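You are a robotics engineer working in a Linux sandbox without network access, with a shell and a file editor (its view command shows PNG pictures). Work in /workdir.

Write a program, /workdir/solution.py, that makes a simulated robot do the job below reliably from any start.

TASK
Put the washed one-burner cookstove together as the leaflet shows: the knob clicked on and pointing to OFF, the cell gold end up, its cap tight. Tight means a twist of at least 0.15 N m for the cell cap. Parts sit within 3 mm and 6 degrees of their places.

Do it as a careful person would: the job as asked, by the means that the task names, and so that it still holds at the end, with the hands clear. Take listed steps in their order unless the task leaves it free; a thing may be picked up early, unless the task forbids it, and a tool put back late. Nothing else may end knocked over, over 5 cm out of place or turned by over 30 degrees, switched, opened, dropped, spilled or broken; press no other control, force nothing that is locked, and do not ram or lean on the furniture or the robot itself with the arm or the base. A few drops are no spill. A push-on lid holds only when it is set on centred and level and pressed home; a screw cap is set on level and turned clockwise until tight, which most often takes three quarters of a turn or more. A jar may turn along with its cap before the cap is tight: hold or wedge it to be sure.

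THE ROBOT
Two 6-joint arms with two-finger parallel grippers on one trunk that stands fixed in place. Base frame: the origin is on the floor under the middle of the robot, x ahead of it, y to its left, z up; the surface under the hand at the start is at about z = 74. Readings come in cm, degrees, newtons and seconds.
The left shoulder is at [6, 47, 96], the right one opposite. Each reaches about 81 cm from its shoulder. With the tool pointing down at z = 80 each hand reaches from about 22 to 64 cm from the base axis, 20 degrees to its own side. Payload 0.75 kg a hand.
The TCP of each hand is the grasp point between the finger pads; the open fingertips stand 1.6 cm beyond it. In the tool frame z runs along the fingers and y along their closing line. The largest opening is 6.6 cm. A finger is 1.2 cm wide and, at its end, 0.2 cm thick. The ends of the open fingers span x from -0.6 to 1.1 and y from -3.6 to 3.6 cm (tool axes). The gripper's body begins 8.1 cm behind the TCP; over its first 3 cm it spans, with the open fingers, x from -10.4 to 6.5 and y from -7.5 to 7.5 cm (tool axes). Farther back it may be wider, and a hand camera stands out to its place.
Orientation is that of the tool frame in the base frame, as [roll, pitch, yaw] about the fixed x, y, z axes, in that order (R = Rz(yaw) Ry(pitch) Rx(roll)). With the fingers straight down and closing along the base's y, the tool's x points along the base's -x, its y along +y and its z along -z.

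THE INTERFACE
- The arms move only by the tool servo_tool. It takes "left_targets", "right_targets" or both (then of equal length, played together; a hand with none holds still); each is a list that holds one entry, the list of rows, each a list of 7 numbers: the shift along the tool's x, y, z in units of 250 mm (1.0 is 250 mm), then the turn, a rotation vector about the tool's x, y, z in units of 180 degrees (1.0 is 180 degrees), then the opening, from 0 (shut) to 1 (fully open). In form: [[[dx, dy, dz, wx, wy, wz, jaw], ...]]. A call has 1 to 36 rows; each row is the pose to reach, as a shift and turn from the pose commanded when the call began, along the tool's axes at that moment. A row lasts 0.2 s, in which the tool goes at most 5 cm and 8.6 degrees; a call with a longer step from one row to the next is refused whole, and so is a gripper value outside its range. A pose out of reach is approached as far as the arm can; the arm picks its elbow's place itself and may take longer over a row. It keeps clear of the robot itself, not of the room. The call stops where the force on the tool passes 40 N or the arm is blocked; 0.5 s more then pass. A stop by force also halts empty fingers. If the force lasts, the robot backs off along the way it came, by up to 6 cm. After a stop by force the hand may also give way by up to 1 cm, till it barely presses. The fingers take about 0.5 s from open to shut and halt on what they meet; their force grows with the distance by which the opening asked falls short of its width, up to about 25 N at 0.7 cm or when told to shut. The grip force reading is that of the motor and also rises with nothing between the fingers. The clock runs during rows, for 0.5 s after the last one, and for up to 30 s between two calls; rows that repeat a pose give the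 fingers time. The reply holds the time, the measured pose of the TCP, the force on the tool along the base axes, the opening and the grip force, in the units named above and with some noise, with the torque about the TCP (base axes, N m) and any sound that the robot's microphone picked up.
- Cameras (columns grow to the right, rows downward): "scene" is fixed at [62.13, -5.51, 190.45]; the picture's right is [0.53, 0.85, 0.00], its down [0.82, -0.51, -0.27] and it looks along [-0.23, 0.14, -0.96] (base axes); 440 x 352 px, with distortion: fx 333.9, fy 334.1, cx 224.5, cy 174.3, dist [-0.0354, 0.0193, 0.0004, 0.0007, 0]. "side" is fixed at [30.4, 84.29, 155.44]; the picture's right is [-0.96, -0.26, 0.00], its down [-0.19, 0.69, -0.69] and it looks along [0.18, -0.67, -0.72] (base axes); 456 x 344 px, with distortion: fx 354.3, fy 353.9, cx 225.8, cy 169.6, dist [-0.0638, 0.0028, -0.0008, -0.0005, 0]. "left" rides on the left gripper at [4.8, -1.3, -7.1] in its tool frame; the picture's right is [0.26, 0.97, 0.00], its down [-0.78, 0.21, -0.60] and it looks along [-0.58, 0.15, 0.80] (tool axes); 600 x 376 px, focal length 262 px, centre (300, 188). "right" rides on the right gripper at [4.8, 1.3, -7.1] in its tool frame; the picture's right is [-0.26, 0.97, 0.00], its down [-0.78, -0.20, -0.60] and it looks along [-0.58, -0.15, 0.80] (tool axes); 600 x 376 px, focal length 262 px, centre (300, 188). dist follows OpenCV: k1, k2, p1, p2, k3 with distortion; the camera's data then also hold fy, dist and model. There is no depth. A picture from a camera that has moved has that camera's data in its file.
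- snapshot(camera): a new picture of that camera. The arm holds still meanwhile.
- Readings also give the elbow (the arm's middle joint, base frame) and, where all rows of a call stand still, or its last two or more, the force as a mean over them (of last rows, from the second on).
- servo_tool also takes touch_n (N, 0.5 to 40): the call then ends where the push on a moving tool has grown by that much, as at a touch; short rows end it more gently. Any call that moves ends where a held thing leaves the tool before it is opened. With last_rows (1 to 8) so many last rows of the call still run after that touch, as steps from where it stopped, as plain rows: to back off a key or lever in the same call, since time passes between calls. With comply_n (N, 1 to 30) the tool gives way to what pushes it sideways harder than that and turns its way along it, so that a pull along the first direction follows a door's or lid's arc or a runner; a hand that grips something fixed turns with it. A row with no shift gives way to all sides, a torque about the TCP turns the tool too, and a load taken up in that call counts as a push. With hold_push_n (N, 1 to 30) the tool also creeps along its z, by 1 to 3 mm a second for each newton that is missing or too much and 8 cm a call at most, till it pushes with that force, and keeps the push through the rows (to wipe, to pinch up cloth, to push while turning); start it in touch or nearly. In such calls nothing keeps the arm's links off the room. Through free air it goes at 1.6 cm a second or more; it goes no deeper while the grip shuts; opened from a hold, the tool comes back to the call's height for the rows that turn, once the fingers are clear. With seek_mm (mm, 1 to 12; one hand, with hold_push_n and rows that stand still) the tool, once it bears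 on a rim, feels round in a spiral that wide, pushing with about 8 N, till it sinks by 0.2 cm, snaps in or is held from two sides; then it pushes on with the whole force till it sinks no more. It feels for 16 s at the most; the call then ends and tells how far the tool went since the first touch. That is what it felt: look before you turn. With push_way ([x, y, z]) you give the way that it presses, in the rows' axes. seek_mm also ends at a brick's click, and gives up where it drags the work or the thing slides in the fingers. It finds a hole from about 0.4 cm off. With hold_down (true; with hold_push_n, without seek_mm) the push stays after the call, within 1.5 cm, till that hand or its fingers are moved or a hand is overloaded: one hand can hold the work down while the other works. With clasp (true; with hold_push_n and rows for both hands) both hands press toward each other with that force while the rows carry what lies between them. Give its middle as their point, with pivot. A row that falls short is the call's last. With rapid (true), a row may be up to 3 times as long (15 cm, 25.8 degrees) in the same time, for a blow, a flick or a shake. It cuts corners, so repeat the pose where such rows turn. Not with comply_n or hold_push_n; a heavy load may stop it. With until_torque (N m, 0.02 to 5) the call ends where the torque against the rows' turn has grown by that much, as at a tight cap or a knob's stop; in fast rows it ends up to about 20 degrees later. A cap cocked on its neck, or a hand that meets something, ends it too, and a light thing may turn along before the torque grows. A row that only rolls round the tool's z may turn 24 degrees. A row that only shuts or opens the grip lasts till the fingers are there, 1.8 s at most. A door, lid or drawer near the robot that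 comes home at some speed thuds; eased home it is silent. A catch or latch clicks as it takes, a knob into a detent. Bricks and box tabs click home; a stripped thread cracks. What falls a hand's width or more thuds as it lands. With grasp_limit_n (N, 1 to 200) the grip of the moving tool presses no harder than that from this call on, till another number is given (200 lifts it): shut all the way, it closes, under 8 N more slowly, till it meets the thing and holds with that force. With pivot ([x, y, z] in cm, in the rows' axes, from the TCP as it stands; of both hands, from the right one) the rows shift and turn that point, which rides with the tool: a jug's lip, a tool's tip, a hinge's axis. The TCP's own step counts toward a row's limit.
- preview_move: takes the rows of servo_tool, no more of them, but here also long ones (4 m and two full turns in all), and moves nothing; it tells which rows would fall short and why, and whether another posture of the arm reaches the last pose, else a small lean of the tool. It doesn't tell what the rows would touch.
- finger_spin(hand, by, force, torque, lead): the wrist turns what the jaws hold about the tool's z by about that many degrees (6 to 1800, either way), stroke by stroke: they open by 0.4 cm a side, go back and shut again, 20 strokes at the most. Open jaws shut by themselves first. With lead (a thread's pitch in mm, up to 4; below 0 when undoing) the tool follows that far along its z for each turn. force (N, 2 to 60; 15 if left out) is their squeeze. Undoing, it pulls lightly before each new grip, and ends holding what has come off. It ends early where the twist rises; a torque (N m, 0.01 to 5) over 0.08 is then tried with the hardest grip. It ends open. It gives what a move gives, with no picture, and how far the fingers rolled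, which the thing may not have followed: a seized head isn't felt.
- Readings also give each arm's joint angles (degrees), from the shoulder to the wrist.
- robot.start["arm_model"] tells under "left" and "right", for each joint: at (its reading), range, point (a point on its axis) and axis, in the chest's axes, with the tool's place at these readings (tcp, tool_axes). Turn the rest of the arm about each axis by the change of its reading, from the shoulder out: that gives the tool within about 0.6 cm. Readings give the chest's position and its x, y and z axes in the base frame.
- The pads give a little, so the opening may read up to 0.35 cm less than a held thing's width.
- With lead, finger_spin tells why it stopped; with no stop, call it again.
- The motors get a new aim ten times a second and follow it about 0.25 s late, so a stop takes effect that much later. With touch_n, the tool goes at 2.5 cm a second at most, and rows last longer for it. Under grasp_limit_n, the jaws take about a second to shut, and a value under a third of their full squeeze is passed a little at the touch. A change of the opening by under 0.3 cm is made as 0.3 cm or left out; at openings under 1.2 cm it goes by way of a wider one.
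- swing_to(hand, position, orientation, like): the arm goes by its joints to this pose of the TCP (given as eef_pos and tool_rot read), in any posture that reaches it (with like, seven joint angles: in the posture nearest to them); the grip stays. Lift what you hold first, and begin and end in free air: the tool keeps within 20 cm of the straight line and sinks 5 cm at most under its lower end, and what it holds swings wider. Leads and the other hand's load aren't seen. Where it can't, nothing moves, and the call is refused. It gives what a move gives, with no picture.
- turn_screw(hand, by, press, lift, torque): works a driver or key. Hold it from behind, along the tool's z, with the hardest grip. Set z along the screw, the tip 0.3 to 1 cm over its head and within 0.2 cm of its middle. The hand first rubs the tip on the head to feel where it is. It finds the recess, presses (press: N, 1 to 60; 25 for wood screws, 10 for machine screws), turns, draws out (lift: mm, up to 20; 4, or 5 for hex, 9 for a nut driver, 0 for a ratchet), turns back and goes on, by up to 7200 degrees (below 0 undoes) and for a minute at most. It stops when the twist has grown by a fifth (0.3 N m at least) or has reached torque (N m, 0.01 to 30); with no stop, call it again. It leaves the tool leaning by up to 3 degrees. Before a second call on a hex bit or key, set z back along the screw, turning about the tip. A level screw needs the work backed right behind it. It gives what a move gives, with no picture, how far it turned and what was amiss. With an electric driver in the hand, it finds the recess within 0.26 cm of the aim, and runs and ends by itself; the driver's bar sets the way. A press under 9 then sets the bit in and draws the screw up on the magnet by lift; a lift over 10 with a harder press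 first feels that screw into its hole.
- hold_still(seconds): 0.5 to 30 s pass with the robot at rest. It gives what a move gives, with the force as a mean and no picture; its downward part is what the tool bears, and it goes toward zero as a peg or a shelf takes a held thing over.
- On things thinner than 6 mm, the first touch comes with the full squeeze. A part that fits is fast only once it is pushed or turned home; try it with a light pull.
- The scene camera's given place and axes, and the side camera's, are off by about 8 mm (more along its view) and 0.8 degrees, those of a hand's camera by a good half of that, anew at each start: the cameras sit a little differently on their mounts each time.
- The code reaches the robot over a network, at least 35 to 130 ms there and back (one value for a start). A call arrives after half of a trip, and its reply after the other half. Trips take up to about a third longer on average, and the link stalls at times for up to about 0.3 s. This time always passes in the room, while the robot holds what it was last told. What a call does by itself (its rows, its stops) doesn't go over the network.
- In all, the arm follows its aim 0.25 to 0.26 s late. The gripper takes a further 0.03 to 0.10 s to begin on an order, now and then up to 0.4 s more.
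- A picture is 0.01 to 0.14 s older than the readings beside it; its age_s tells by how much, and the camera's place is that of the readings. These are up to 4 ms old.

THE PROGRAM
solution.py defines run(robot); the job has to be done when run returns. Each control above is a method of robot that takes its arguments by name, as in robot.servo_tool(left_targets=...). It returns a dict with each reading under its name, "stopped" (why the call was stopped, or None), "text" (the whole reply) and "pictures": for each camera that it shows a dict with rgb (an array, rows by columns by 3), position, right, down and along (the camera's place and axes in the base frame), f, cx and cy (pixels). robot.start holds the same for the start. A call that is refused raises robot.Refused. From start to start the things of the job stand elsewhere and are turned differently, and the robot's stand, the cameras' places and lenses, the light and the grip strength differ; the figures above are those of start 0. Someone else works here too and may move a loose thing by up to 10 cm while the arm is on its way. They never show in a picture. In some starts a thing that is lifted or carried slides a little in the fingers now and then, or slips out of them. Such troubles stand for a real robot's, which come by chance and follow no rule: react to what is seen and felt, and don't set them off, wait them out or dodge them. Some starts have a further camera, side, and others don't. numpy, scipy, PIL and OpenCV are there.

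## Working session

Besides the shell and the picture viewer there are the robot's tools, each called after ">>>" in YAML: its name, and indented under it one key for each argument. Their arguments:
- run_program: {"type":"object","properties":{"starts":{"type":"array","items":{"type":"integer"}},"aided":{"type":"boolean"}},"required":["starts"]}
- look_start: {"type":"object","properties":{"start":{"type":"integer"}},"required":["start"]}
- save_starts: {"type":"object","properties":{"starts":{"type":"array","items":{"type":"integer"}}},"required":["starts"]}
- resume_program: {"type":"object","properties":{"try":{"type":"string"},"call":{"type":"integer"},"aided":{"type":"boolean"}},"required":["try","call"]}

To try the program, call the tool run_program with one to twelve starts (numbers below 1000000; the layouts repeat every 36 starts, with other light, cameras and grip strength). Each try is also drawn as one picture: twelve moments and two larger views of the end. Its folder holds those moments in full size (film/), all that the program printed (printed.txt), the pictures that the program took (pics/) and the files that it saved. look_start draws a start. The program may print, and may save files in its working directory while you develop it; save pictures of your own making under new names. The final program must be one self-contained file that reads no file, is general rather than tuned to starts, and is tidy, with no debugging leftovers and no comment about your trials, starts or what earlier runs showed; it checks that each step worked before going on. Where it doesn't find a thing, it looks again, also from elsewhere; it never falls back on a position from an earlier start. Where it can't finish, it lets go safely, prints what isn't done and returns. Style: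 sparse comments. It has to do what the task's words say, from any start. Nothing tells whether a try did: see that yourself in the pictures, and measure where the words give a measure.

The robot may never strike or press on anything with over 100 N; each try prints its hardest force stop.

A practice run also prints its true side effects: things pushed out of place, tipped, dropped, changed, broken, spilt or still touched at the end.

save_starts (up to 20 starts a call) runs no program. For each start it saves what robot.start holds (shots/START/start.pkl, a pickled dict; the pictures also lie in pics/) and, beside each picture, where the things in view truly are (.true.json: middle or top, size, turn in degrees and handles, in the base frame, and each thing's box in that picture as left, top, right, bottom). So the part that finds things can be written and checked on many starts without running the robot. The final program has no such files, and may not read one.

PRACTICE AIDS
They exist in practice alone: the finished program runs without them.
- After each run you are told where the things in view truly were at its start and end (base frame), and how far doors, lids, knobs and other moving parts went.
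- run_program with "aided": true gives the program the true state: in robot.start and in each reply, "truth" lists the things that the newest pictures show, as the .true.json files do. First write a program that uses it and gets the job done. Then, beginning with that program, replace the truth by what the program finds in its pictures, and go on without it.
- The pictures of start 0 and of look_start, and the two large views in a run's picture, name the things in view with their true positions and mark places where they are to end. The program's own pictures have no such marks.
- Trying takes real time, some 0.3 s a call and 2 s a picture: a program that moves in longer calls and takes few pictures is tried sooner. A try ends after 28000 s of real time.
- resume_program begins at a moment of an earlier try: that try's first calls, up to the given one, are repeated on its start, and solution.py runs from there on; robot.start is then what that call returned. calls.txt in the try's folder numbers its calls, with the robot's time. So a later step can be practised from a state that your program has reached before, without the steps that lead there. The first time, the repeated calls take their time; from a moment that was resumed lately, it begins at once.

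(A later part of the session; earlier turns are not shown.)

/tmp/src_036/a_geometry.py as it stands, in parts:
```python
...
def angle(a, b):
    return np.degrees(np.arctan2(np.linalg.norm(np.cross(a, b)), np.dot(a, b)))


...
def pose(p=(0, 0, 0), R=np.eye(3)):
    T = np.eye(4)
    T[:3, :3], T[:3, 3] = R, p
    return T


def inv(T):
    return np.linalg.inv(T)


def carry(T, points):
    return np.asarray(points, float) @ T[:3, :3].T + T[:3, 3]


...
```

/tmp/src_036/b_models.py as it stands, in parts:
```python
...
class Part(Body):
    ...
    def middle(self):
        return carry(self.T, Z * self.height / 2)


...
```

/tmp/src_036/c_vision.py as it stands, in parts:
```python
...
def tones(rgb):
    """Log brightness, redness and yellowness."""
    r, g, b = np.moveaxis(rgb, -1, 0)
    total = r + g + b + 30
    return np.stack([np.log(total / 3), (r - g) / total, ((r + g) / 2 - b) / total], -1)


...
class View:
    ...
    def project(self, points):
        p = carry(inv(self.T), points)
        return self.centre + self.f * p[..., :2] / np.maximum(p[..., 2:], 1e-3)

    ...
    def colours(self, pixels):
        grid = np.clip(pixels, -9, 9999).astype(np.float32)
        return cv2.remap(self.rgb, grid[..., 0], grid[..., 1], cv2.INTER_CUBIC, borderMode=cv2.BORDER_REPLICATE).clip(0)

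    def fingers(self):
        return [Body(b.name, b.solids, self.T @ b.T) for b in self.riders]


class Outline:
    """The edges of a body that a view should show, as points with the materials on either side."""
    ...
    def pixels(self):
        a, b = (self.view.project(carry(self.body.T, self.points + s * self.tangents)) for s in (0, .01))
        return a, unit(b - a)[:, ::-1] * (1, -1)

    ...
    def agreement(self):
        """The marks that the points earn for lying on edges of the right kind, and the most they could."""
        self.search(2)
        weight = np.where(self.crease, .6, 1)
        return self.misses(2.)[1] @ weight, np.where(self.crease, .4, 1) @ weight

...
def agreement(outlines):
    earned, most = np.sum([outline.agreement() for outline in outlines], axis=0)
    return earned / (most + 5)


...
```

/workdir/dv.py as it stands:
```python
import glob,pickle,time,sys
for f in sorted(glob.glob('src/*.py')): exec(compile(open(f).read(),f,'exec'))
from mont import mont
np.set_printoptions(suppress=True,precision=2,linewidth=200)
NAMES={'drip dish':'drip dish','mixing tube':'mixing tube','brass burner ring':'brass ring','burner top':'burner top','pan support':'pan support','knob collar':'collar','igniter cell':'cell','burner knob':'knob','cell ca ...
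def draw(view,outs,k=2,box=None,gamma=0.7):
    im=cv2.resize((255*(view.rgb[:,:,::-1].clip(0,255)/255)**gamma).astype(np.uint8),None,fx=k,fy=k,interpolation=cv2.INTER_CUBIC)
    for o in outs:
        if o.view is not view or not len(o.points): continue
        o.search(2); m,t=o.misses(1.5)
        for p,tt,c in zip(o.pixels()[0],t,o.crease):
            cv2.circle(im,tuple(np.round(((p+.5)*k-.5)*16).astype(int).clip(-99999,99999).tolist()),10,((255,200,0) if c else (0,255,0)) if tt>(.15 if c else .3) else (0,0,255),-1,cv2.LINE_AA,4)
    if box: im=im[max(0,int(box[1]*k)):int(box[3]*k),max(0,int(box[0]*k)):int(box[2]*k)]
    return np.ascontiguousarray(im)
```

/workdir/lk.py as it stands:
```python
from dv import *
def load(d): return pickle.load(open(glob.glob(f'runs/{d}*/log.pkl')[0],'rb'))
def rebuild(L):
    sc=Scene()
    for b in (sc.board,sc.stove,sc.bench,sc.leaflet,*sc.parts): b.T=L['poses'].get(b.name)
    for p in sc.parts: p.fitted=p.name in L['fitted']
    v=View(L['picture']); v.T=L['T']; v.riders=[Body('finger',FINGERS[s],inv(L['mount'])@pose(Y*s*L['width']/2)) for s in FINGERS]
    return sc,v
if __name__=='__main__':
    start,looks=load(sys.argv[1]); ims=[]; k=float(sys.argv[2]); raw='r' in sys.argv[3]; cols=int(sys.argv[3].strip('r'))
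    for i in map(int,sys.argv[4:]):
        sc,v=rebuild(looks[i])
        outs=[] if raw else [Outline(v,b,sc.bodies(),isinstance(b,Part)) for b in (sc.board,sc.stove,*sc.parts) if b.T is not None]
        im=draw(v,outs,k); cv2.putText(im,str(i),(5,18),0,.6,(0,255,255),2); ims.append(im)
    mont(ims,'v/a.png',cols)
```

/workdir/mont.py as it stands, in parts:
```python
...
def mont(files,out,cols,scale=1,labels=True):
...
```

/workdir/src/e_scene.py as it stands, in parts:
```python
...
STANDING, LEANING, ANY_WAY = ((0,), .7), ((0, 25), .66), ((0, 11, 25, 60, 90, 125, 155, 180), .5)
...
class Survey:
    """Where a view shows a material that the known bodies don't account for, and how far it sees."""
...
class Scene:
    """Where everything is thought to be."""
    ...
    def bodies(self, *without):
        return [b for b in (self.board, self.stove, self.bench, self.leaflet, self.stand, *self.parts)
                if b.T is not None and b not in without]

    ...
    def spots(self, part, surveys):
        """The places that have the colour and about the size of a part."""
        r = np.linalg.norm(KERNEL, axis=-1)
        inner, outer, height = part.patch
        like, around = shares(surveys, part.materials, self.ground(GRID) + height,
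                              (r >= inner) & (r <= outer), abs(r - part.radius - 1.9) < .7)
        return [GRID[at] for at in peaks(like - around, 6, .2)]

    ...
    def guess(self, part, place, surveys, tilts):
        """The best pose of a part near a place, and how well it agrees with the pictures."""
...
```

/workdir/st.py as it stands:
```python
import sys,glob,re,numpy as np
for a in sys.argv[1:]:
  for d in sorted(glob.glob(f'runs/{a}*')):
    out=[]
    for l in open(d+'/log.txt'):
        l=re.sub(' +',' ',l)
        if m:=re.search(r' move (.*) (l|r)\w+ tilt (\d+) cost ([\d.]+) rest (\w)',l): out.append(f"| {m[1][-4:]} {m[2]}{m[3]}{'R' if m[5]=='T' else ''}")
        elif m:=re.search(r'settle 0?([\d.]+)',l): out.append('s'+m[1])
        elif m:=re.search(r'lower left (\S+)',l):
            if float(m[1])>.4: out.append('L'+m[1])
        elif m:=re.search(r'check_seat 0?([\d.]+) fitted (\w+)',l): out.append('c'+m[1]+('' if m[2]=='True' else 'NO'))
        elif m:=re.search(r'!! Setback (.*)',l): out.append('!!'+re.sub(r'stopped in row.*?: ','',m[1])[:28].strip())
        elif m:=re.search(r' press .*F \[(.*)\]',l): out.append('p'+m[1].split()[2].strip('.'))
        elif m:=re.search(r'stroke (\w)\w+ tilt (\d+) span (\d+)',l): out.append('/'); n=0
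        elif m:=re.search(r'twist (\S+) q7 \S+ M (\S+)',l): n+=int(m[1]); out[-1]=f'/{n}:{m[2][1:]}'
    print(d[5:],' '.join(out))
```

>>> run_program:
  starts: [191,213,200,236,249,219,222,229,230,237]
  aided: true

```text
start 191: the program ran to its end; ended at 762 s after 455 calls; force stops 0; side effects: none; picture: runs/039_start191/film.png
truly, at the start (base frame, cm): drip dish middle [62.0, -21.5, 76.0], turned -90.0 degrees; mixing tube middle [40.5, 22.6, 78.1], turned 89.0 degrees; brass burner ring middle [37.4, 37.0, 75.8], turned 93.0 degrees; burner top middle [40.7, 29.4, 76.1], turned -160.0 degrees; pan support middle [59.1, 36.6, 78.7], turned -110.0 degrees; knob collar middle [48.5, -17.0, 76.3], turned -90.0 degrees; igniter cell middle [39.2, -32.4, 77.7], turned 161.0 degrees; burner knob middle [58.9, -39.6, 76.0], turned -39.0 degrees; cell cap middle [38.7, -39.0, 75.8], turned 162.0 degrees; one-burner stove body middle [56.2, 1.8, 79.9], turned -90.0 degrees; burner parts board middle [55.0, 3.0, 75.7], turned -90.0 degrees
truly, at the end (base frame, cm): drip dish middle [60.2, 3.0, 83.0], turned -43.0 degrees; mixing tube middle [60.3, 3.0, 82.9], turned -168.0 degrees; brass burner ring middle [60.2, 3.0, 86.1], turned -141.0 degrees; burner top middle [60.3, 2.9, 87.2], turned -79.0 degrees; pan support middle [60.1, 2.9, 85.7], turned -180.0 degrees; knob collar middle [46.3, 9.5, 82.6], turned -161.0 degrees; igniter cell middle [46.3, -4.5, 81.9], turned -170.0 degrees; burner knob middle [46.2, 9.5, 84.5], turned -88.0 degrees; cell cap middle [46.3, -4.5, 83.6], turned -79.0 degrees
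The stove is put together.

start 213: the program ran to its end; ended at 692 s after 443 calls; force stops 0; side effects: none; picture: runs/039_start213/film.png
truly, at the start (base frame, cm): drip dish middle [63.6, -13.6, 76.0], turned -112.0 degrees; mixing tube middle [44.0, 32.5, 78.1], turned -90.0 degrees; brass burner ring middle [49.8, 54.9, 75.8], turned 106.0 degrees; burner top middle [42.0, 52.9, 76.1], turned -12.0 degrees; pan support middle [60.5, 39.0, 78.7], turned -90.0 degrees; knob collar middle [48.5, -7.0, 76.3], turned -90.0 degrees; igniter cell middle [48.4, -21.4, 77.7], turned -55.0 degrees; burner knob middle [37.2, -8.6, 76.1], turned -72.0 degrees; cell cap middle [41.4, -29.5, 75.8], turned 14.0 degrees; one-burner stove body middle [56.2, 11.7, 79.9], turned -90.0 degrees; burner parts board middle [55.0, 13.0, 75.7], turned -90.0 degrees
truly, at the end (base frame, cm): drip dish middle [60.3, 13.1, 83.0], turned -126.0 degrees; mixing tube middle [60.2, 13.0, 82.9], turned -82.0 degrees; brass burner ring middle [60.3, 13.0, 86.1], turned 28.0 degrees; burner top middle [60.2, 13.1, 87.2], turned 18.0 degrees; pan support middle [60.3, 12.9, 85.7], turned -90.0 degrees; knob collar middle [46.2, 19.5, 82.6], turned -44.0 degrees; igniter cell middle [46.2, 5.5, 81.9], turned -6.0 degrees; burner knob middle [46.2, 19.5, 84.5], turned -90.0 degrees; cell cap middle [46.2, 5.5, 83.6], turned 114.0 degrees; one-burner stove body middle [56.2, 11.7, 79.9], turned -90.0 degrees
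The stove is put together.

start 200: the program ran to its end; ended at 744 s after 458 calls; force stops 0; side effects: none; picture: runs/039_start200/film.png
truly, at the start (base frame, cm): drip dish middle [68.0, -20.0, 76.0], turned 44.0 degrees; mixing tube middle [44.0, 32.5, 78.1], turned -90.0 degrees; brass burner ring middle [40.8, 42.1, 76.2], turned 47.0 degrees; burner top middle [51.0, 56.5, 74.9], turned 106.0 degrees; pan support middle [60.5, 39.0, 78.7], turned -90.0 degrees; knob collar middle [48.5, -7.0, 76.3], turned -90.0 degrees; igniter cell middle [51.3, -22.4, 77.7], turned -42.0 degrees; burner knob middle [41.4, -8.5, 76.6], turned -81.0 degrees; cell cap middle [37.1, -23.4, 75.9], turned 75.0 degrees; one-burner stove body middle [56.2, 11.8, 79.9], turned -90.0 degrees; burner parts board middle [55.0, 13.0, 75.7], turned -90.0 degrees
truly, at the end (base frame, cm): drip dish middle [60.3, 13.0, 83.0], turned 37.0 degrees; mixing tube middle [60.3, 12.9, 82.9], turned -77.0 degrees; brass burner ring middle [60.3, 12.9, 86.1], turned 165.0 degrees; burner top middle [60.3, 12.8, 87.2], turned 102.0 degrees; pan support middle [60.3, 12.8, 85.7], turned -90.0 degrees; knob collar middle [46.3, 19.4, 82.6], turned -30.0 degrees; igniter cell middle [46.3, 5.5, 81.9], turned 7.0 degrees; burner knob middle [46.2, 19.4, 84.5], turned -91.0 degrees; cell cap middle [46.2, 5.4, 83.6], turned -39.0 degrees; roti box handle middle [52.5, -69.5, 76.1], turned -90.0 degrees; one-burner stove body middle [56.2, 11.7, 79.9], turned -90.0 degrees; burner parts board middle [55.0, 13.0, 75.7], turned -90.0 degrees; ghee pot middle [60.5, -72.5, 76.1], turned -90.0 degrees
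The stove is put together.

start 236: the program ran to its end; ended at 786 s after 471 calls; force stops 0; side effects: none; picture: runs/039_start236/film.png
truly, at the start (base frame, cm): drip dish middle [68.0, -20.0, 76.0], turned 44.0 degrees; mixing tube middle [44.0, 32.5, 78.1], turned -90.0 degrees; brass burner ring middle [40.8, 42.1, 76.2], turned 47.0 degrees; burner top middle [51.0, 56.5, 74.9], turned 106.0 degrees; pan support middle [60.5, 39.0, 78.7], turned -90.0 degrees; knob collar middle [48.5, -7.0, 76.3], turned -90.0 degrees; igniter cell middle [51.3, -22.4, 77.7], turned -42.0 degrees; burner knob middle [41.4, -8.5, 76.6], turned -81.0 degrees; cell cap middle [37.1, -23.4, 75.9], turned 75.0 degrees; one-burner stove body middle [56.2, 11.8, 79.9], turned -90.0 degrees; burner parts board middle [55.0, 13.0, 75.7], turned -90.0 degrees
truly, at the end (base frame, cm): drip dish middle [60.2, 13.2, 83.0], turned 118.0 degrees; mixing tube middle [60.2, 13.0, 82.9], turned -74.0 degrees; brass burner ring middle [60.3, 13.0, 86.1], turned 164.0 degrees; burner top middle [60.3, 13.0, 87.2], turned 90.0 degrees; pan support middle [60.2, 12.8, 85.7], turned -90.0 degrees; knob collar middle [46.3, 19.5, 82.6], turned -41.0 degrees; igniter cell middle [46.3, 5.5, 81.9], turned 4.0 degrees; burner knob middle [46.2, 19.5, 84.5], turned -91.0 degrees; cell cap middle [46.2, 5.5, 83.6], turned -65.0 degrees; roti box handle middle [52.5, -69.5, 76.1], turned -90.0 degrees
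knob: it is not where it was seen
The stove is put together.

start 249: the program ran to its end; ended at 773 s after 476 calls; force stops 0; side effects: none; picture: runs/039_start249/film.png
truly, at the start (base frame, cm): drip dish middle [63.6, -13.6, 76.0], turned -112.0 degrees; mixing tube middle [44.0, 32.5, 78.1], turned -90.0 degrees; brass burner ring middle [49.8, 54.9, 75.8], turned 106.0 degrees; burner top middle [42.0, 52.9, 76.1], turned -12.0 degrees; pan support middle [60.5, 39.0, 78.7], turned -90.0 degrees; knob collar middle [48.5, -7.0, 76.3], turned -90.0 degrees; igniter cell middle [48.4, -21.4, 77.7], turned -55.0 degrees; burner knob middle [37.2, -8.6, 76.1], turned -72.0 degrees; cell cap middle [41.4, -29.5, 75.8], turned 14.0 degrees; one-burner stove body middle [56.2, 11.7, 79.9], turned -90.0 degrees; burner parts board middle [55.0, 13.0, 75.7], turned -90.0 degrees
truly, at the end (base frame, cm): drip dish middle [60.2, 13.1, 83.0], turned -61.0 degrees; mixing tube middle [60.3, 13.0, 82.9], turned -65.0 degrees; brass burner ring middle [60.4, 13.0, 86.1], turned 28.0 degrees; burner top middle [60.3, 13.0, 87.2], turned 17.0 degrees; pan support middle [60.2, 12.9, 85.7], turned -90.0 degrees; knob collar middle [46.3, 19.5, 82.6], turned -46.0 degrees; igniter cell middle [46.2, 5.5, 81.9], turned -20.0 degrees; burner knob middle [46.2, 19.5, 84.5], turned -88.0 degrees; cell cap middle [46.2, 5.5, 83.6], turned 104.0 degrees; roti box handle middle [52.5, -69.5, 76.1], turned -90.0 degrees; one-burner stove body middle [56.2, 11.7, 79.9], turned -90.0 degrees
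cell: it is not where it was seen
The stove is put together.

start 219: the program ran to its end; ended at 1120 s after 652 calls; force stops 0; side effects: gs top on the floor; picture: runs/039_start219/film.png
truly, at the start (base frame, cm): drip dish middle [58.2, -28.9, 76.0], turned 137.0 degrees; mixing tube middle [28.7, 23.1, 78.1], turned -107.0 degrees; brass burner ring middle [42.5, 38.7, 76.2], turned 153.0 degrees; burner top middle [27.3, 37.6, 75.1], turned 24.0 degrees; pan support middle [50.5, 24.0, 78.7], turned -90.0 degrees; knob collar middle [38.5, -22.0, 76.3], turned -90.0 degrees; igniter cell middle [48.5, -44.3, 76.5], turned 179.0 degrees; burner knob middle [36.7, -33.3, 76.6], turned 41.0 degrees; cell cap middle [40.2, -44.3, 75.9], turned 96.0 degrees; one-burner stove body middle [46.2, -3.2, 79.9], turned -90.0 degrees; burner parts board middle [45.0, -2.0, 75.7], turned -90.0 degrees
truly, at the end (base frame, cm): drip dish middle [50.3, -2.0, 83.0], turned 141.0 degrees; mixing tube middle [50.3, -2.0, 82.9], turned -54.0 degrees; brass burner ring middle [50.3, -2.0, 86.1], turned -174.0 degrees; burner top middle [-162.5, 20.1, 0.9], turned 5.0 degrees; pan support middle [50.5, 24.0, 78.7], turned -90.0 degrees; knob collar middle [38.5, -22.0, 76.3], turned -90.0 degrees; igniter cell middle [48.5, -44.3, 76.5], turned 179.0 degrees; burner knob middle [36.7, -33.3, 76.6], turned 41.0 degrees; cell cap middle [40.2, -44.3, 75.9], turned 96.0 degrees
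burner top: stopped in row 6 (left hand): the held thing left the tool; the commanded pose is now the measured one
burner top: it is nowhere to be seen
burner top: it is nowhere to be seen
burner top: it is nowhere to be seen
burner top: it is nowhere to be seen
burner top: it is nowhere to be seen
burner top: it is nowhere to be seen
burner top: it is nowhere to be seen
Not done: burner top, pan support, collar, knob, cell, cap

start 222: the program ran to its end; ended at 915 s after 571 calls; force stops 0; side effects: none; picture: runs/039_start222/film.png
truly, at the start (base frame, cm): drip dish middle [65.0, -36.9, 76.0], turned 94.0 degrees; mixing tube middle [39.0, 10.8, 78.1], turned -153.0 degrees; brass burner ring middle [39.7, 22.9, 76.2], turned -7.0 degrees; burner top middle [45.4, 35.2, 75.1], turned -167.0 degrees; pan support middle [59.4, 23.4, 78.7], turned -4.0 degrees; knob collar middle [48.5, -27.0, 76.3], turned -90.0 degrees; igniter cell middle [58.3, -47.9, 77.7], turned -13.0 degrees; burner knob middle [37.2, -16.2, 76.1], turned -93.0 degrees; cell cap middle [52.4, -35.3, 76.4], turned 128.0 degrees; one-burner stove body middle [56.2, -8.2, 79.9], turned -90.0 degrees; burner parts board middle [55.0, -7.0, 75.7], turned -90.0 degrees
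truly, at the end (base frame, cm): drip dish middle [60.4, -6.9, 83.0], turned 132.0 degrees; mixing tube middle [60.3, -6.9, 82.9], turned -170.0 degrees; brass burner ring middle [60.4, -6.9, 86.1], turned 1.0 degrees; burner top middle [60.4, -6.9, 87.2], turned 158.0 degrees; pan support middle [60.3, -6.9, 85.7], turned 0.0 degrees; knob collar middle [46.3, -0.5, 82.6], turned -84.0 degrees; igniter cell middle [46.3, -14.4, 81.9], turned 23.0 degrees; burner knob middle [46.3, -0.5, 84.5], turned -91.0 degrees; cell cap middle [46.3, -14.5, 83.6], turned 114.0 degrees
brass ring: stopped in row 5 (right hand): the held thing left the tool; the commanded pose is now the measured one
burner top: stopped in row 7 (left hand): the held thing left the tool; the commanded pose is now the measured one
The stove is put together.

start 229: the program ran to its end; ended at 1794 s after 900 calls; force stops 0; side effects: gs top on the floor; picture: runs/039_start229/film.png
truly, at the start (base frame, cm): drip dish middle [64.0, -33.9, 76.0], turned -88.0 degrees; mixing tube middle [51.3, 33.6, 78.1], turned 16.0 degrees; brass burner ring middle [39.0, 21.5, 76.2], turned -90.0 degrees; burner top middle [36.8, 31.6, 76.1], turned 6.0 degrees; pan support middle [55.5, 19.0, 78.7], turned -90.0 degrees; knob collar middle [43.5, -27.0, 76.3], turned -90.0 degrees; igniter cell middle [43.1, -43.1, 77.7], turned -176.0 degrees; burner knob middle [32.1, -23.4, 76.0], turned -110.0 degrees; cell cap middle [44.4, -49.3, 75.9], turned -23.0 degrees; one-burner stove body middle [51.2, -8.3, 79.9], turned -90.0 degrees; burner parts board middle [50.0, -7.0, 75.7], turned -90.0 degrees
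truly, at the end (base frame, cm): drip dish middle [55.3, -6.9, 83.0], turned -64.0 degrees; mixing tube middle [55.2, -6.9, 82.9], turned -116.0 degrees; brass burner ring middle [55.2, -6.9, 86.1], turned 163.0 degrees; burner top middle [3.4, 136.8, 0.9], turned -113.0 degrees; pan support middle [55.5, 19.0, 78.7], turned -90.0 degrees; knob collar middle [43.5, -27.0, 76.3], turned -90.0 degrees; igniter cell middle [43.1, -43.1, 77.7], turned -176.0 degrees; burner knob middle [32.1, -23.4, 76.0], turned -110.0 degrees; cell cap middle [44.4, -49.3, 75.9], turned -23.0 degrees
mixing tube: stopped in row 6 (left hand): the held thing left the tool; the commanded pose is now the measured one
mixing tube: it is nowhere to be seen
mixing tube: it is nowhere to be seen
mixing tube: it is nowhere to be seen
mixing tube: it is nowhere to be seen
mixing tube: it is nowhere to be seen
burner top: stopped in row 6 (left hand): the held thing left the tool; the commanded pose is now the measured one
burner top: it is nowhere to be seen
burner top: it is nowhere to be seen
burner top: no grip in reach takes it
burner top: it is nowhere to be seen
burner top: it is nowhere to be seen
burner top: it is nowhere to be seen
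burner top: it is nowhere to be seen
Not done: burner top, pan support, collar, knob, cell, cap

start 230: the program ran to its end; ended at 706 s after 431 calls; force stops 0; side effects: none; picture: runs/039_start230/film.png
truly, at the start (base frame, cm): drip dish middle [56.7, -25.0, 76.0], turned 113.0 degrees; mixing tube middle [31.8, 47.3, 76.9], turned 166.0 degrees; brass burner ring middle [31.8, 30.4, 76.2], turned -57.0 degrees; burner top middle [45.0, 45.2, 75.1], turned -106.0 degrees; pan support middle [48.1, 28.4, 78.7], turned 167.0 degrees; knob collar middle [38.5, -17.0, 76.3], turned -90.0 degrees; igniter cell middle [37.1, -40.8, 75.3], turned -177.0 degrees; burner knob middle [48.4, -39.5, 76.1], turned -94.0 degrees; cell cap middle [28.8, -36.1, 76.4], turned -91.0 degrees; one-burner stove body middle [46.2, 1.8, 79.9], turned -90.0 degrees; burner parts board middle [45.0, 3.0, 75.7], turned -90.0 degrees
truly, at the end (base frame, cm): drip dish middle [50.5, 3.2, 83.0], turned 97.0 degrees; mixing tube middle [50.5, 3.1, 82.9], turned 172.0 degrees; brass burner ring middle [50.4, 3.1, 86.1], turned -18.0 degrees; burner top middle [50.5, 3.1, 87.2], turned 161.0 degrees; pan support middle [50.5, 3.2, 85.7], turned 89.0 degrees; knob collar middle [36.6, 10.0, 82.6], turned -111.0 degrees; igniter cell middle [36.3, -4.1, 81.9], turned -62.0 degrees; burner knob middle [36.6, 9.9, 84.5], turned -92.0 degrees; cell cap middle [36.3, -4.1, 83.6], turned -81.0 degrees
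drip dish: it is not where it was seen
The stove is put together.

start 237: the program ran to its end; ended at 724 s after 425 calls; force stops 0; side effects: none; picture: runs/039_start237/film.png
truly, at the start (base frame, cm): drip dish middle [53.4, -25.8, 76.0], turned -89.0 degrees; mixing tube middle [29.0, 15.0, 78.1], turned 82.0 degrees; brass burner ring middle [28.9, 24.5, 76.2], turned 132.0 degrees; burner top middle [35.9, 42.3, 74.9], turned -49.0 degrees; pan support middle [50.5, 24.0, 78.7], turned -90.0 degrees; knob collar middle [38.5, -22.0, 76.3], turned -90.0 degrees; igniter cell middle [48.3, -47.5, 75.3], turned 0.0 degrees; burner knob middle [27.1, -13.9, 76.1], turned -128.0 degrees; cell cap middle [37.3, -39.9, 76.4], turned 72.0 degrees; one-burner stove body middle [46.2, -3.2, 79.9], turned -90.0 degrees; burner parts board middle [45.0, -2.0, 75.7], turned -90.0 degrees
truly, at the end (base frame, cm): drip dish middle [50.4, -1.8, 83.0], turned -123.0 degrees; mixing tube middle [50.3, -2.0, 82.9], turned 59.0 degrees; brass burner ring middle [50.2, -2.1, 86.1], turned -119.0 degrees; burner top middle [50.3, -2.1, 87.2], turned 31.0 degrees; pan support middle [50.3, -1.8, 85.7], turned -180.0 degrees; knob collar middle [36.3, 4.6, 82.6], turned -66.0 degrees; igniter cell middle [36.3, -9.4, 81.9], turned 128.0 degrees; burner knob middle [36.3, 4.6, 84.5], turned -88.0 degrees; cell cap middle [36.3, -9.4, 83.6], turned 78.0 degrees
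drip dish: it is not where it was seen
The stove is put together.
```

```bash
cd /workdir; python3 st.py 039; for s in 219 229 222; do echo == $s; grep -n -B4 -A1 "held thing left" runs/039_start$s/log.txt | grep -v "Setback" | sed -E 's/ +/ /g' | cut -c1-260 | head -24; done
```

```text
039_start191 | dish r33 s.83 c.89 | tube l39 s.73 c.87 | ring l17 s.82 c.84 |  top l35 s.66 c.84 | port l40 s.88 c.86 | llar r35 s.71 c.87 | knob r38R s.72 s.85 | knob l12 s.87 c.83 p19 p24 p26 c.84 | cell r6 s.78 c.77 | cap r15 s.65 c.66 /330:.05 /330:.06 /101:.33 /13:.68
039_start200 | dish r33 s.56 L0.54 c.80 | tube l24 s.88 c.63 | ring l20 s.95 c.89 |  top l24 s.90 c.84 | port l18 s.86 c.82 | llar r35R s.61 s.75 | llar l6 s.86 c.88 | knob l30 s.80 c.84 p21 p22 c.87 | cell r24 s.74 L0.47 c.70 | cap r6 s.54 c.73 /330:.06 /330:.07 /124:.51 /13:.48
039_start213 | dish r33 s.66 L0.59 c.81 | tube l24 s.82 c.55 | ring l13 s.83 c.74 |  top l24 s.93 c.77 | port l18 s.80 c.72 | llar r35R s.68 s.73 | llar l6 s.78 c.77 | knob l36 s.66 c.76 p18 c.76 | cell r24 s.77 L0.47 c.67 | cap r7 s.73 c.73 /180:.04 /180:.09 /180:.09 /180:.04 /39:.43
039_start219 | dish r33 s.66 c.74 | tube l24 s.60 c.63 | ring l24 s.76 c.79 |  top l18 s.66 !!travel the held thing left t !!search it is nowhere to be s !!search it is nowhere to be s !!search it is nowhere to be s !!search it is nowhere to be s !!search it is nowhere to be s !!search it is nowhere to be s !!search it is nowhere to be s
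039_start222 | dish r33 s.75 c.83 | tube r30 s.78 c.66 | ring l24R s.75 s.79 | ring r30 s.78 !!glide the held thing left th | ring r30 s.73 c.82 |  top l15R s.80 !!travel the held thing left t s.71 |  top l46R s.74 s.73 |  top r30 s.80 c.85 | port l45R s.77 s.85 | port r30 s.83 c.82 | llar r12 s.67 c.80 | knob l38 s.72 c.74 p10 p14 c.74 | cell r0 s.72 L0.45 c.70 | cap r0 s.63 c.57 /320:.07 /320:.10 /130:.35 /13:.52
039_start229 | dish r33 s.75 c.77 | tube l45 s.61 !!travel the held thing left t !!search it is nowhere to be s !!search it is nowhere to be s !!search it is nowhere to be s !!search it is nowhere to be s !!search it is nowhere to be s | tube l23 s.45 c.66 | ring l44 s.64 c.74 |  top l45 s.46 !!travel the held thing left t !!search it is nowhere to be s !!search it is nowhere to be s !!move no grip in reach takes !!search it is nowhere to be s !!search it is nowhere to be s !!search it is nowhere to be s !!search it is nowhere to be s
039_start230 | dish r33 s.12 !!grasp it is not where it was | dish r33 s.73 c.73 | tube l18 s.67 c.51 | ring l18 s.75 c.76 |  top l9 s.77 c.87 | port l12 s.77 c.75 | llar r18 s.72 c.84 | knob r42 s.81 c.84 p18 c.83 | cell r45 s.73 c.75 | cap r0 s.62 c.62 /330:.01 /330:.01 /93:.33 /18:.45
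039_start236 | dish r33 s.64 c.79 | tube l24 s.77 c.53 | ring l20 s.86 c.75 |  top l24 s.74 c.72 | port l12 s.76 c.64 | llar r35R s.77 s.81 | llar l6 s.79 c.81 | knob l30 s.09 !!grasp it is not where it was | knob r35R s.57 s.74 | knob l0 s.74 c.73 p16 c.77 | cell r24 s.79 c.70 | cap r6 s.58 c.78 /330:.05 /330:0.01 /127:.45 /23:.49
039_start237 | dish r33 s.18 !!grasp it is not where it was | dish r33 s.76 c.81 | tube r30 s.78 c.66 | ring l24 s.81 c.85 |  top l30 s.69 c.89 | port l24 s.83 c.82 | llar r12 s.73 c.83 | knob l24 s.78 c.81 p17 p23 c.83 | cell r45 s.76 L3.93 c.57 | cap r0 s.65 c.61 /330:.10 /330:.06 /104:.34 /13:.39
039_start249 | dish r33 s.70 L0.45 c.79 | tube l24 s.83 c.61 | ring l12 s.84 c.72 |  top l24 s.94 c.79 | port l18 s.84 c.79 | llar r35R s.63 s.75 | llar l6 s.80 c.81 | knob l34 s.69 c.76 p19 p26 c.78 | cell r24 s.07 !!grasp it is not where it was | cell r24 s.73 c.73 | cap r10 s.70 c.72 /180:.07 /180:0.01 /180:.04 /180:.08 /41:.33 /13:.51
== 219
192- 141 230.1 set_jaw 0.0 lag [-0.19 0.02 0.05] F [ 3. -1. 1.] w 3.84
193- 142 231.7 glide miss [-0.02 -0.05 -0. -0.08 0.11 -0.16] lag [ 0.36 -0.13 0.78] F [ 3. -1. -6.] w 3.84 load [-22.84 39.61 -10.4 ]
194- 143 231.7 place_load 0.82 grip moved [-0.02 0. -0.03 -0.02 -0.25 -0.01]
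195- 143 231.7 look #31 left q [-23. 17. 132. -2. 49. -10.] cam 0.58 [-0.06 -0. 0.05 0.13 0.23 0.05] burner top seat [-22.88 39.61 -10.33] tilt [ 0.7 -10. ] | true [27.2, 37.6, 76.8] T11 y24.0 err [ 0.01 -0.01 0.14]
196: 144 234.8 ** servo_tool ['heard: thud, thud, thud, thud', 'stopped in row 6 (left hand): the held thing left the tool; the commanded pose is now the '] [([28.55, 37.01, 88.64], [-1.1, 1.3, -1.1], 0.0, 20.4)]
198- 144 234.8 > recover burner top False
== 229
109- 81 142.2 set_jaw 0.0 lag [ 0.82 -0.15 1.78] F [-5. -0. 0.] w 5.71
110- 82 144.3 glide miss [ 0.04 0.02 -0.27 0.14 0.3 0.24] lag [ 0.74 -0.18 2.85] F [-2. 0. -6.] w 5.69 load [-3.99 40.8 -1.86]
111- 83 144.3 place_load 0.50 grip moved [ 0.39 0.11 0.47 -0.1 -0.07 0.62]
112- 83 144.3 look #21 left q [ 0. 47. 70. -40. 89. 133.] cam 0.40 [ 0.1 0.02 -0.02 0.19 -0.06 -0.15] mixing tube seat [-3.84 40.74 -2.49] tilt [-0. -0.1] | true [51.4, 33.8, 80.4] T1 y17.0 err [-0.03 -0.06 0.01]
113: 84 147.5 ** servo_tool ['stopped in row 6 (left hand): the held thing left the tool; the commanded pose is now the '] [([52.02, 34.14, 96.57], [3.7, 0.0, 0.9], 0.0, 24.7)]
115- 84 147.5 > recover mixing tube False
--
607- 484 1020.7 set_jaw 0.0 lag [0.08 0.03 0.26] F [ 1. -3. 2.] w 3.82
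608- 485 1022.3 glide miss [ 0.2 -0.1 -0.07 -0.56 -0.62 -0.03] lag [ 0.43 -0.41 1.46] F [ 3. -3. -6.] w 3.82 load [-18.01 38.66 -9.44]
609- 486 1022.3 place_load 0.61 grip moved [-0.05 0.02 -0. 0.13 -0.24 -0.13]
610- 486 1022.3 look #137 left q [ -43. 37. 103. 28. 74. -150.] cam 0.39 [ 0.07 -0.06 0.03 -0.27 0.07 -0.11] burner top seat [-17.95 38.61 -9.38] tilt [-0.6 -0.7] | true [37.1, 31.6, 77.8] T1 y8.0 err [ 0.05 -0.03 0.1 ]
611: 487 1025.6 ** servo_tool ['heard: thud, thud, thud', 'stopped in row 6 (left hand): the held thing left the tool; the commanded pose is now the '] [([36.59, 30.7, 90.3], [0.1, 0.1, -0.8], 0.0, 22.8)]
613- 487 1025.6 > recover burner top False
== 222
181- 136 224.0 glide miss [-0.07 -0.05 0.09 -0. 0. 0.1 ] lag [0.39 0.62 0.87] F [-6. -7. 2.] w 6.61
182- 136 224.0 > trim [-0.07 -0.05 0.09]
183- 136 224.0 trim miss [-0.07 -0.05 0.09] lag [0.39 0.62 0.87] F [-6. -7. 2.] w 6.61
184- 137 225.3 set_jaw 0.0 lag [0.3 0.5 0.87] F [-5. -5. 0.] w 5.74
185: 138 227.5 ** servo_tool ['stopped in row 5 (right hand): the held thing left the tool; the commanded pose is now the'] [([45.32, -6.43, 86.35], [-1.5, -2.1, 0.3], 0.0, 25.7)]
187- 138 227.5 > recover brass ring False
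--
249- 177 290.3 set_jaw 0.0 lag [ 0.53 -0.17 0.24] F [-6. 2. 4.] w 3.82
250- 178 291.8 glide miss [-0. 0.11 -0.22 0.24 0.32 0.44] lag [ 0.96 -0.38 1.95] F [ 0. 0. -7.] w 3.82 load [-14.79 42.24 -10.62]
251- 179 291.8 place_load 0.89 grip moved [-0.11 0.02 0.03 0.1 -0.28 -0.04]
252- 179 291.8 look #39 left q [-22. 24. 117. 25. 29. -97.] cam 0.62 [-0.04 0.04 -0.02 0.12 0.07 -0.07] burner top seat [-14.78 42.39 -10.64] tilt [-10.6 0.3] | true [45.4, 35.4, 76.7] T11 y-166.0 err [-0.04 0.12 -0.08]
253: 180 295.0 ** servo_tool ['stopped in row 7 (left hand): the held thing left the tool; the commanded pose is now the '] [([45.91, 34.91, 90.74], [-1.6, 1.6, 0.4], 0.0, 25.2)]
255- 180 295.0 > recover burner top False
```

```bash
cd /workdir && sed -n 115,600p runs/039_start229/log.txt | grep -E "look #|mixing tube" | sed -E 's/ cam ([0-9.]+) \[[^]]*\]/ c\1/; s/ +/ /g' | cut -c1-170 | (head -12; echo ...; tail -16); python3 - <<'EOF'
import pickle
s,l=pickle.load(open('/workdir/runs/039_start229/log.pkl','rb'))
for i in (22,23,24,25,30): print(i,l[i]['call'],{k:l[i]['truth']['mixing tube'][k] for k in ('centre','tilt','call')},{k:l[i]['truth']['pan support'][k] for k in ('centre','tilt','yaw')})
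EOF
python3 lk.py 039_start229 1.1 2r 22 23
```

```text
 84 147.5 > recover mixing tube False
 86 149.1 > search mixing tube
 89 154.1 look #22 left q [-17. 21. 89. 2. 76. 35.] c0.60
 92 158.7 look #23 left q [-18. 26. 81. -10. 78. -34.] c0.64
 92 158.7 > find_parts ['mixing tube']
mixing tube unknown
 97 173.7 look #24 left q [-12. 20. 94. 3. 72. 34.] c0.61
 100 178.5 look #25 left q [-14. 25. 86. -10. 75. -33.] c0.72
 100 178.5 > find_parts ['mixing tube']
mixing tube unknown
 103 197.9 look #26 left q [-16. 21. 91. 3. 73. 34.] c0.57
 106 202.5 look #27 left q [-17. 26. 84. -10. 76. -33.] c0.65
...
 mixing tube left tilt 23 cost 5.6 rest False
 420 902.0 > grasp mixing tube
 423 918.9 look #126 left q [ 4. 33. 95. -32. 54. -68.] c0.54
 423 918.9 settle 0.45 mixing tube seat [-3.6 41.19 -4.88] tilt [-68.3 -0.2] | true [51.5, 36.8, 76.1] T68 y6.0 err [-0.01 0.07 0.09]
 428 926.1 look #127 left q [ 2. 33. 96. -32. 53. -69.] c0.62 mixing tube seat [-3.59 41.21 -1.9 ] tilt [-68.7 0.8] | true [51.5, 36.8, 78.9] T68 y6.0 err [0.04 0.1 0.25]
 432 937.2 look #128 left q [-48. 54. 44. 1. 35. -4.] c0.81 mixing tube seat [-0.24 0.15 3.98] tilt [0.3 0.6] | true [55.0, -6.9, 86.9] T0 y-118.0 err [-0.05 0.03 -0.02]
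 434 938.9 look #129 left q [-48. 55. 44. 1. 34. -4.] c0.80 mixing tube seat [-0.18 -0.02 3.34] tilt [0.5 0.5] | true [55.0, -7.0, 86.3] T0 y-118.0 err [ 0.01 -0.04 -0.06
 449 959.3 look #130 left q [-48. 48. 59. 2. 25. -6.] c0.72
 449 959.3 check_seat 0.66 fitted True mixing tube seat [ 0.01 -0.07 -0. ] tilt [0. 0.] | true [55.2, -7.0, 82.9] T0 y-117.0 err [-0.03 -0.07 0. ]
 449 959.3 persist install mixing tube True
 452 967.2 look #131 left q [ -57. 42. 89. 33. 75. -136.] c0.49
 459 976.7 look #132 left q [ -55. 42. 92. 36. 72. -139.] c0.36 brass ring seat [-16.02 28.39 -8.72] tilt [-0.7 -0.3] | true [39.2, 21.3, 77.5] T1 y-90.0 err [-0.1 0.09 -
 463 987.3 look #133 left q [-48. 55. 45. 0. 35. -4.] c0.75 brass ring seat [-0.13 0.2 1.6 ] tilt [0.3 0.3] | true [55.0, -6.8, 87.8] T1 y163.0 err [ 0.03 -0.01 -0.04]
 465 989.4 look #134 left q [-48. 55. 45. 1. 34. -4.] c0.76 brass ring seat [-0.16 0.2 0.58] tilt [0.7 0.6] | true [55.0, -6.8, 86.7] T1 y163.0 err [-0. -0.03 0.04]
 477 1005.2 look #135 left q [-48. 47. 57. 2. 29. -5.] c0.76
 480 1014.2 look #136 left q [ -46. 38. 98. 26. 78. -148.] c0.45
22 89 {'centre': [51.5, 36.8, 76.1], 'tilt': 68, 'call': 89} {'centre': [55.5, 19.0, 78.7], 'tilt': 0, 'yaw': -90.0}
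23 92 {'centre': [51.5, 36.8, 76.1], 'tilt': 68, 'call': 92} {'centre': [55.5, 19.0, 78.7], 'tilt': 0, 'yaw': -90.0}
24 97 {'centre': [51.5, 36.8, 76.1], 'tilt': 68, 'call': 97} {'centre': [55.5, 19.0, 78.7], 'tilt': 0, 'yaw': -90.0}
25 100 {'centre': [51.5, 36.8, 76.1], 'tilt': 68, 'call': 100} {'centre': [55.5, 19.0, 78.7], 'tilt': 0, 'yaw': -90.0}
30 115 {'centre': [51.5, 36.8, 76.1], 'tilt': 68, 'call': 115} {'centre': [55.5, 19.0, 78.7], 'tilt': 0, 'yaw': -90.0}
```

View /workdir/v/a.png

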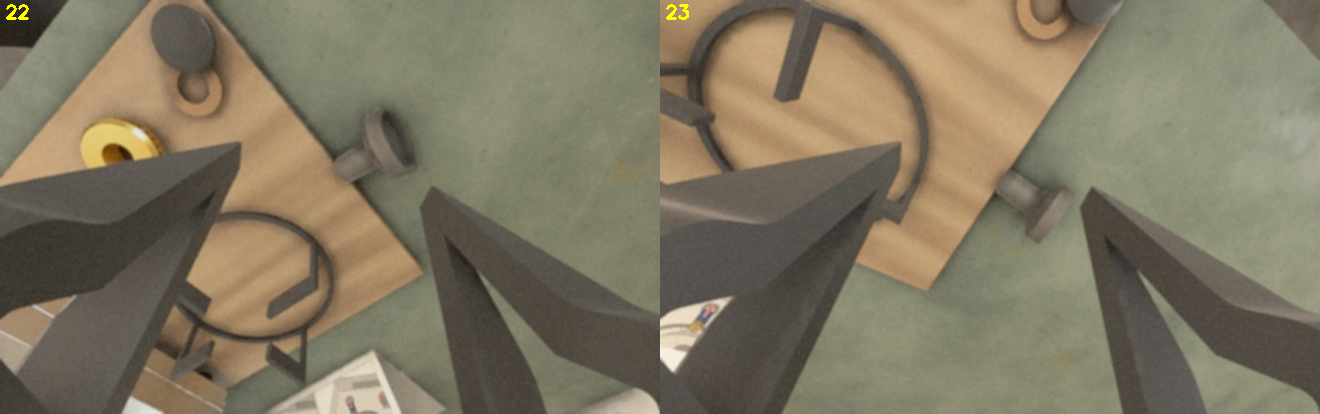

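```bash
cd /workdir && cat > h24.py <<'EOF'
from lk import *
cv2.setNumThreads(1)
d,name=sys.argv[1].split(':'); ids=list(map(int,sys.argv[2:]))
start,looks=pickle.load(open(f'runs/{d}/log.pkl','rb')); j=ids[-1]
views=[rebuild(looks[k])[1] for k in ids]; sc=rebuild(looks[j])[0]; p=[p for p in sc.parts if name in p.name][0]; p.T=None
e=looks[j]['truth'][p.name]; W=pose((*looks[j]['truth']['board']['centre'][:2],75.2))@inv(sc.board.T); true=carry(inv(W),e['centre'])
sv=[Survey(v,sc.bodies()) for v in views]; spots=sc.spots(p,sv); print(true,e['tilt'],spots)
_c=Scene.credit
def credit(s,part,vs):
    r=_c(s,part,vs); q=agreement([Outline(v,part,s.bodies(),True) for v in vs])
    if q>.25: print(round(q,2),round(r,2),part.middle()-true,round(angle(part.T[:3,2],Z)))
    s.vs=vs; return r
Scene.credit=credit
place=min(spots,key=lambda s:np.hypot(*(s-true[:2])),default=true[:2])
q,p.T=sc.guess(p,place,sv,ANY_WAY[0]); print('best',q)
ims=[]
for v in sc.vs:
    c=v.project(p.middle()); r=v.f*(p.radius+2.5)/carry(inv(v.T),p.middle())[2]
    ims.append(draw(v,[Outline(v,p,sc.bodies(),True)],round(220/r),list(np.r_[c-r,c+r]),.6))
    print(tones(v.colours(np.array([[c,c+r*.9]]))))
mont(ims,'v/a.png',3)
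EOF
OMP_NUM_THREADS=1 python3 h24.py 039_start229:tube 22 23
```

```text
[51.78 35.96 76.1 ] 68 [array([51., 37.]), array([51., 34.])]
0.43 0.17 [-0.02  0.04  0.05] 69
0.33 0.05 [-0.25  0.14  0.78] 90
best 0.45757401858384084
[[[4.28 0.04 0.08]
  [3.99 0.04 0.08]]]
[[[ 4.52  0.04  0.07]
  [ 4.82 -0.    0.07]]]
```

View /workdir/v/a.png

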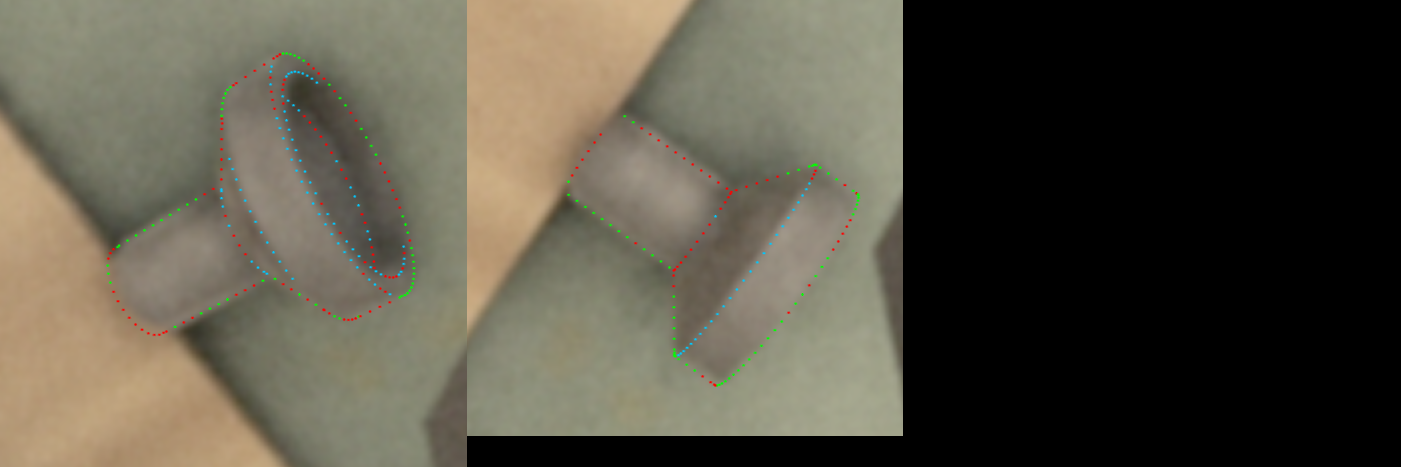

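```bash
cd /workdir && cat > h25.py <<'EOF'
from lk import *
import re
cv2.setNumThreads(1)
def one(d):
    try: t=open(d+'/log.txt').read(); start,looks=pickle.load(open(f'{d}/log.pkl','rb'))
    except: return []
    cam={int(m[1]):float(m[2]) for m in re.finditer(r'look #(\d+).* cam ([\d.]+)',t)}; out=[]
    for arm in ('left','right'):
        ids=[i for i,l in enumerate(looks[:70]) if l['arm']==arm and i in cam]; r=[]
        for i in ids[::3]:
            sc,v=rebuild(looks[i]); g=np.linalg.norm(np.diff(v.rgb,axis=1),axis=2)
            f=v.fingers(); hs=[]
            for b in f:
                o=Outline(v,b,sc.bodies()); px,n=o.pixels()
                if len(px):
                    rgb=v.colours(px[:,None]+np.arange(-6,6.1,.5)[:,None]*n[:,None]); s=np.linalg.norm(rgb[:,2:]-rgb[:,:-2],axis=2); hs+=list(s.max(1)/(s.sum(1)/2))
            r.append((np.median(g),np.percentile(g,98),v.rgb.mean(),np.median(hs) if hs else np.nan))
        c=[cam[i] for i in ids]
        out.append((np.median(c),min(c),*np.nanmedian(r,axis=0),*np.nanstd(r,axis=0)[:2],int(d.split('start')[1])))
    return out
from multiprocessing import Pool
R=np.array(sum(Pool(2).map(one,sorted(glob.glob('runs/03[02359]*'))),[])); R=R[R[:,0].argsort()]
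print('cam med, min, grad med, grad98, bright, sharp, sd med, sd98'); print(R[:10]); print(R[len(R)//2-3:len(R)//2+3]); print(R[-6:]); print(np.corrcoef(np.nan_to_num(R.T))[0]); print(np.nanpercentile(R,(0,10,50,90,100),axis=0))
EOF
OMP_NUM_THREADS=1 python3 h25.py 2>&1 | grep -v Warn
```

```text
cam med, min, grad med, grad98, bright, sharp, sd med, sd98
[[  0.6    0.38   1.14  29.2  108.12   0.36   0.09   4.58 213.  ]
 [  0.67   0.4    2.17  24.05  94.26   0.32   0.13   4.98 229.  ]
 [  0.68   0.     1.26  22.23  85.63   0.33   0.13   5.92 152.  ]
 [  0.69   0.51   1.26  25.75  86.87   0.35   0.08   9.01 165.  ]
 [  0.69   0.41   1.08  31.88  96.4    0.36   0.09   9.51 213.  ]
 [  0.7    0.54   1.13  27.39  96.88   0.34   0.1    9.76 204.  ]
 [  0.71   0.48   1.1   29.52  95.26   0.41   0.08   4.76 162.  ]
 [  0.71   0.49   1.25  32.76 103.65   0.34   0.09   9.45 222.  ]
 [  0.71   0.59   1.1   32.31  95.83   0.38   0.1    9.59 249.  ]
 [  0.71   0.     2.16  29.91  97.58   0.38   0.13   5.34 213.  ]]
[[  0.79   0.45   1.96  39.98 107.41   0.45   0.1   11.58  29.  ]
 [  0.79   0.39   1.15  38.82  93.38   0.51   0.07  20.58 191.  ]
 [  0.79   0.65   1.05  39.07  95.06   0.46   0.1   10.2  195.  ]
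 [  0.79   0.     1.19  31.61 100.3    0.38   0.1    5.31 200.  ]
 [  0.79   0.65   0.9   35.79  96.68   0.49   0.11  13.72  99.  ]
 [  0.79   0.48   2.11  43.27  89.19   0.4    0.13  16.49 161.  ]]
[[  0.84   0.63   1.95  31.58  98.11   0.51   0.11   9.44  99.  ]
 [  0.84   0.35   1.36  25.48  88.5    0.39   0.09   4.96 154.  ]
 [  0.85   0.51   1.15  41.28  99.9    0.5    0.09  19.57 191.  ]
 [  0.85   0.     1.72  32.95  85.91   0.51   0.08   6.77 118.  ]
 [  0.85   0.53   1.36  32.65 121.85   0.39   0.11   3.29 229.  ]
 [  0.87   0.46   1.14  33.59  88.21   0.52   0.09   7.72 161.  ]]
[ 1.    0.03  0.08  0.22 -0.08  0.6  -0.12  0.12 -0.24]
[[  0.6    0.     0.86  22.23  65.54   0.31   0.06   1.41  29.  ]
 [  0.73   0.     1.    25.75  82.41   0.36   0.07   4.75  35.  ]
 [  0.79   0.51   1.29  32.95  94.94   0.44   0.09   8.42 160.  ]
 [  0.84   0.63   2.1   42.25 109.16   0.51   0.12  14.61 222.  ]
 [  0.87   0.7    2.38  52.1  128.     0.54   0.15  24.41 249.  ]]
```

```bash
cd /workdir && sed -e 's/r.append((np.median(g),np.percentile(g,98),/r.append((np.percentile(g,99.5)\/np.percentile(np.linalg.norm(v.rgb[:,6:]-v.rgb[:,:-6],axis=2),99),np.percentile(g,99.8)\/np.percentile(np.linalg.norm(v.rgb[:,6:]-v.rgb[:,:-6],axis=2),99.4),/' -e "s/^print('cam.*/np.set_printoptions(precision=3); print(np.corrcoef(np.nan_to_num(R.T))[[0,5]]); print(np.nanpercentile(R,(0,10,50,90,100),axis=0)); print(R[:4])/" -e "s/03\[02359\]/03[59]/" h25.py > h26.py; OMP_NUM_THREADS=1 python3 h26.py 2>&1 | grep -v Warn
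```

```text
[[ 1.    -0.064  0.531  0.556 -0.053  0.616  0.412  0.408 -0.368]
 [ 0.616  0.008  0.947  0.967 -0.096  1.     0.818  0.816 -0.491]]
[[  0.605   0.      0.314   0.349  76.967   0.319   0.006   0.006 183.   ]
 [  0.711   0.      0.332   0.367  83.926   0.35    0.012   0.011 191.   ]
 [  0.79    0.5     0.379   0.426  96.118   0.41    0.026   0.018 202.5  ]
 [  0.827   0.62    0.448   0.535 115.035   0.499   0.051   0.039 236.   ]
 [  0.85    0.67    0.497   0.608 124.955   0.523   0.065   0.052 249.   ]]
[[  0.605   0.38    0.343   0.38  108.12    0.359   0.006   0.008 213.   ]
 [  0.67    0.4     0.314   0.35   94.259   0.319   0.012   0.011 229.   ]
 [  0.695   0.41    0.342   0.369  96.402   0.359   0.019   0.015 213.   ]
 [  0.705   0.54    0.328   0.355  96.882   0.337   0.017   0.016 204.   ]]
```

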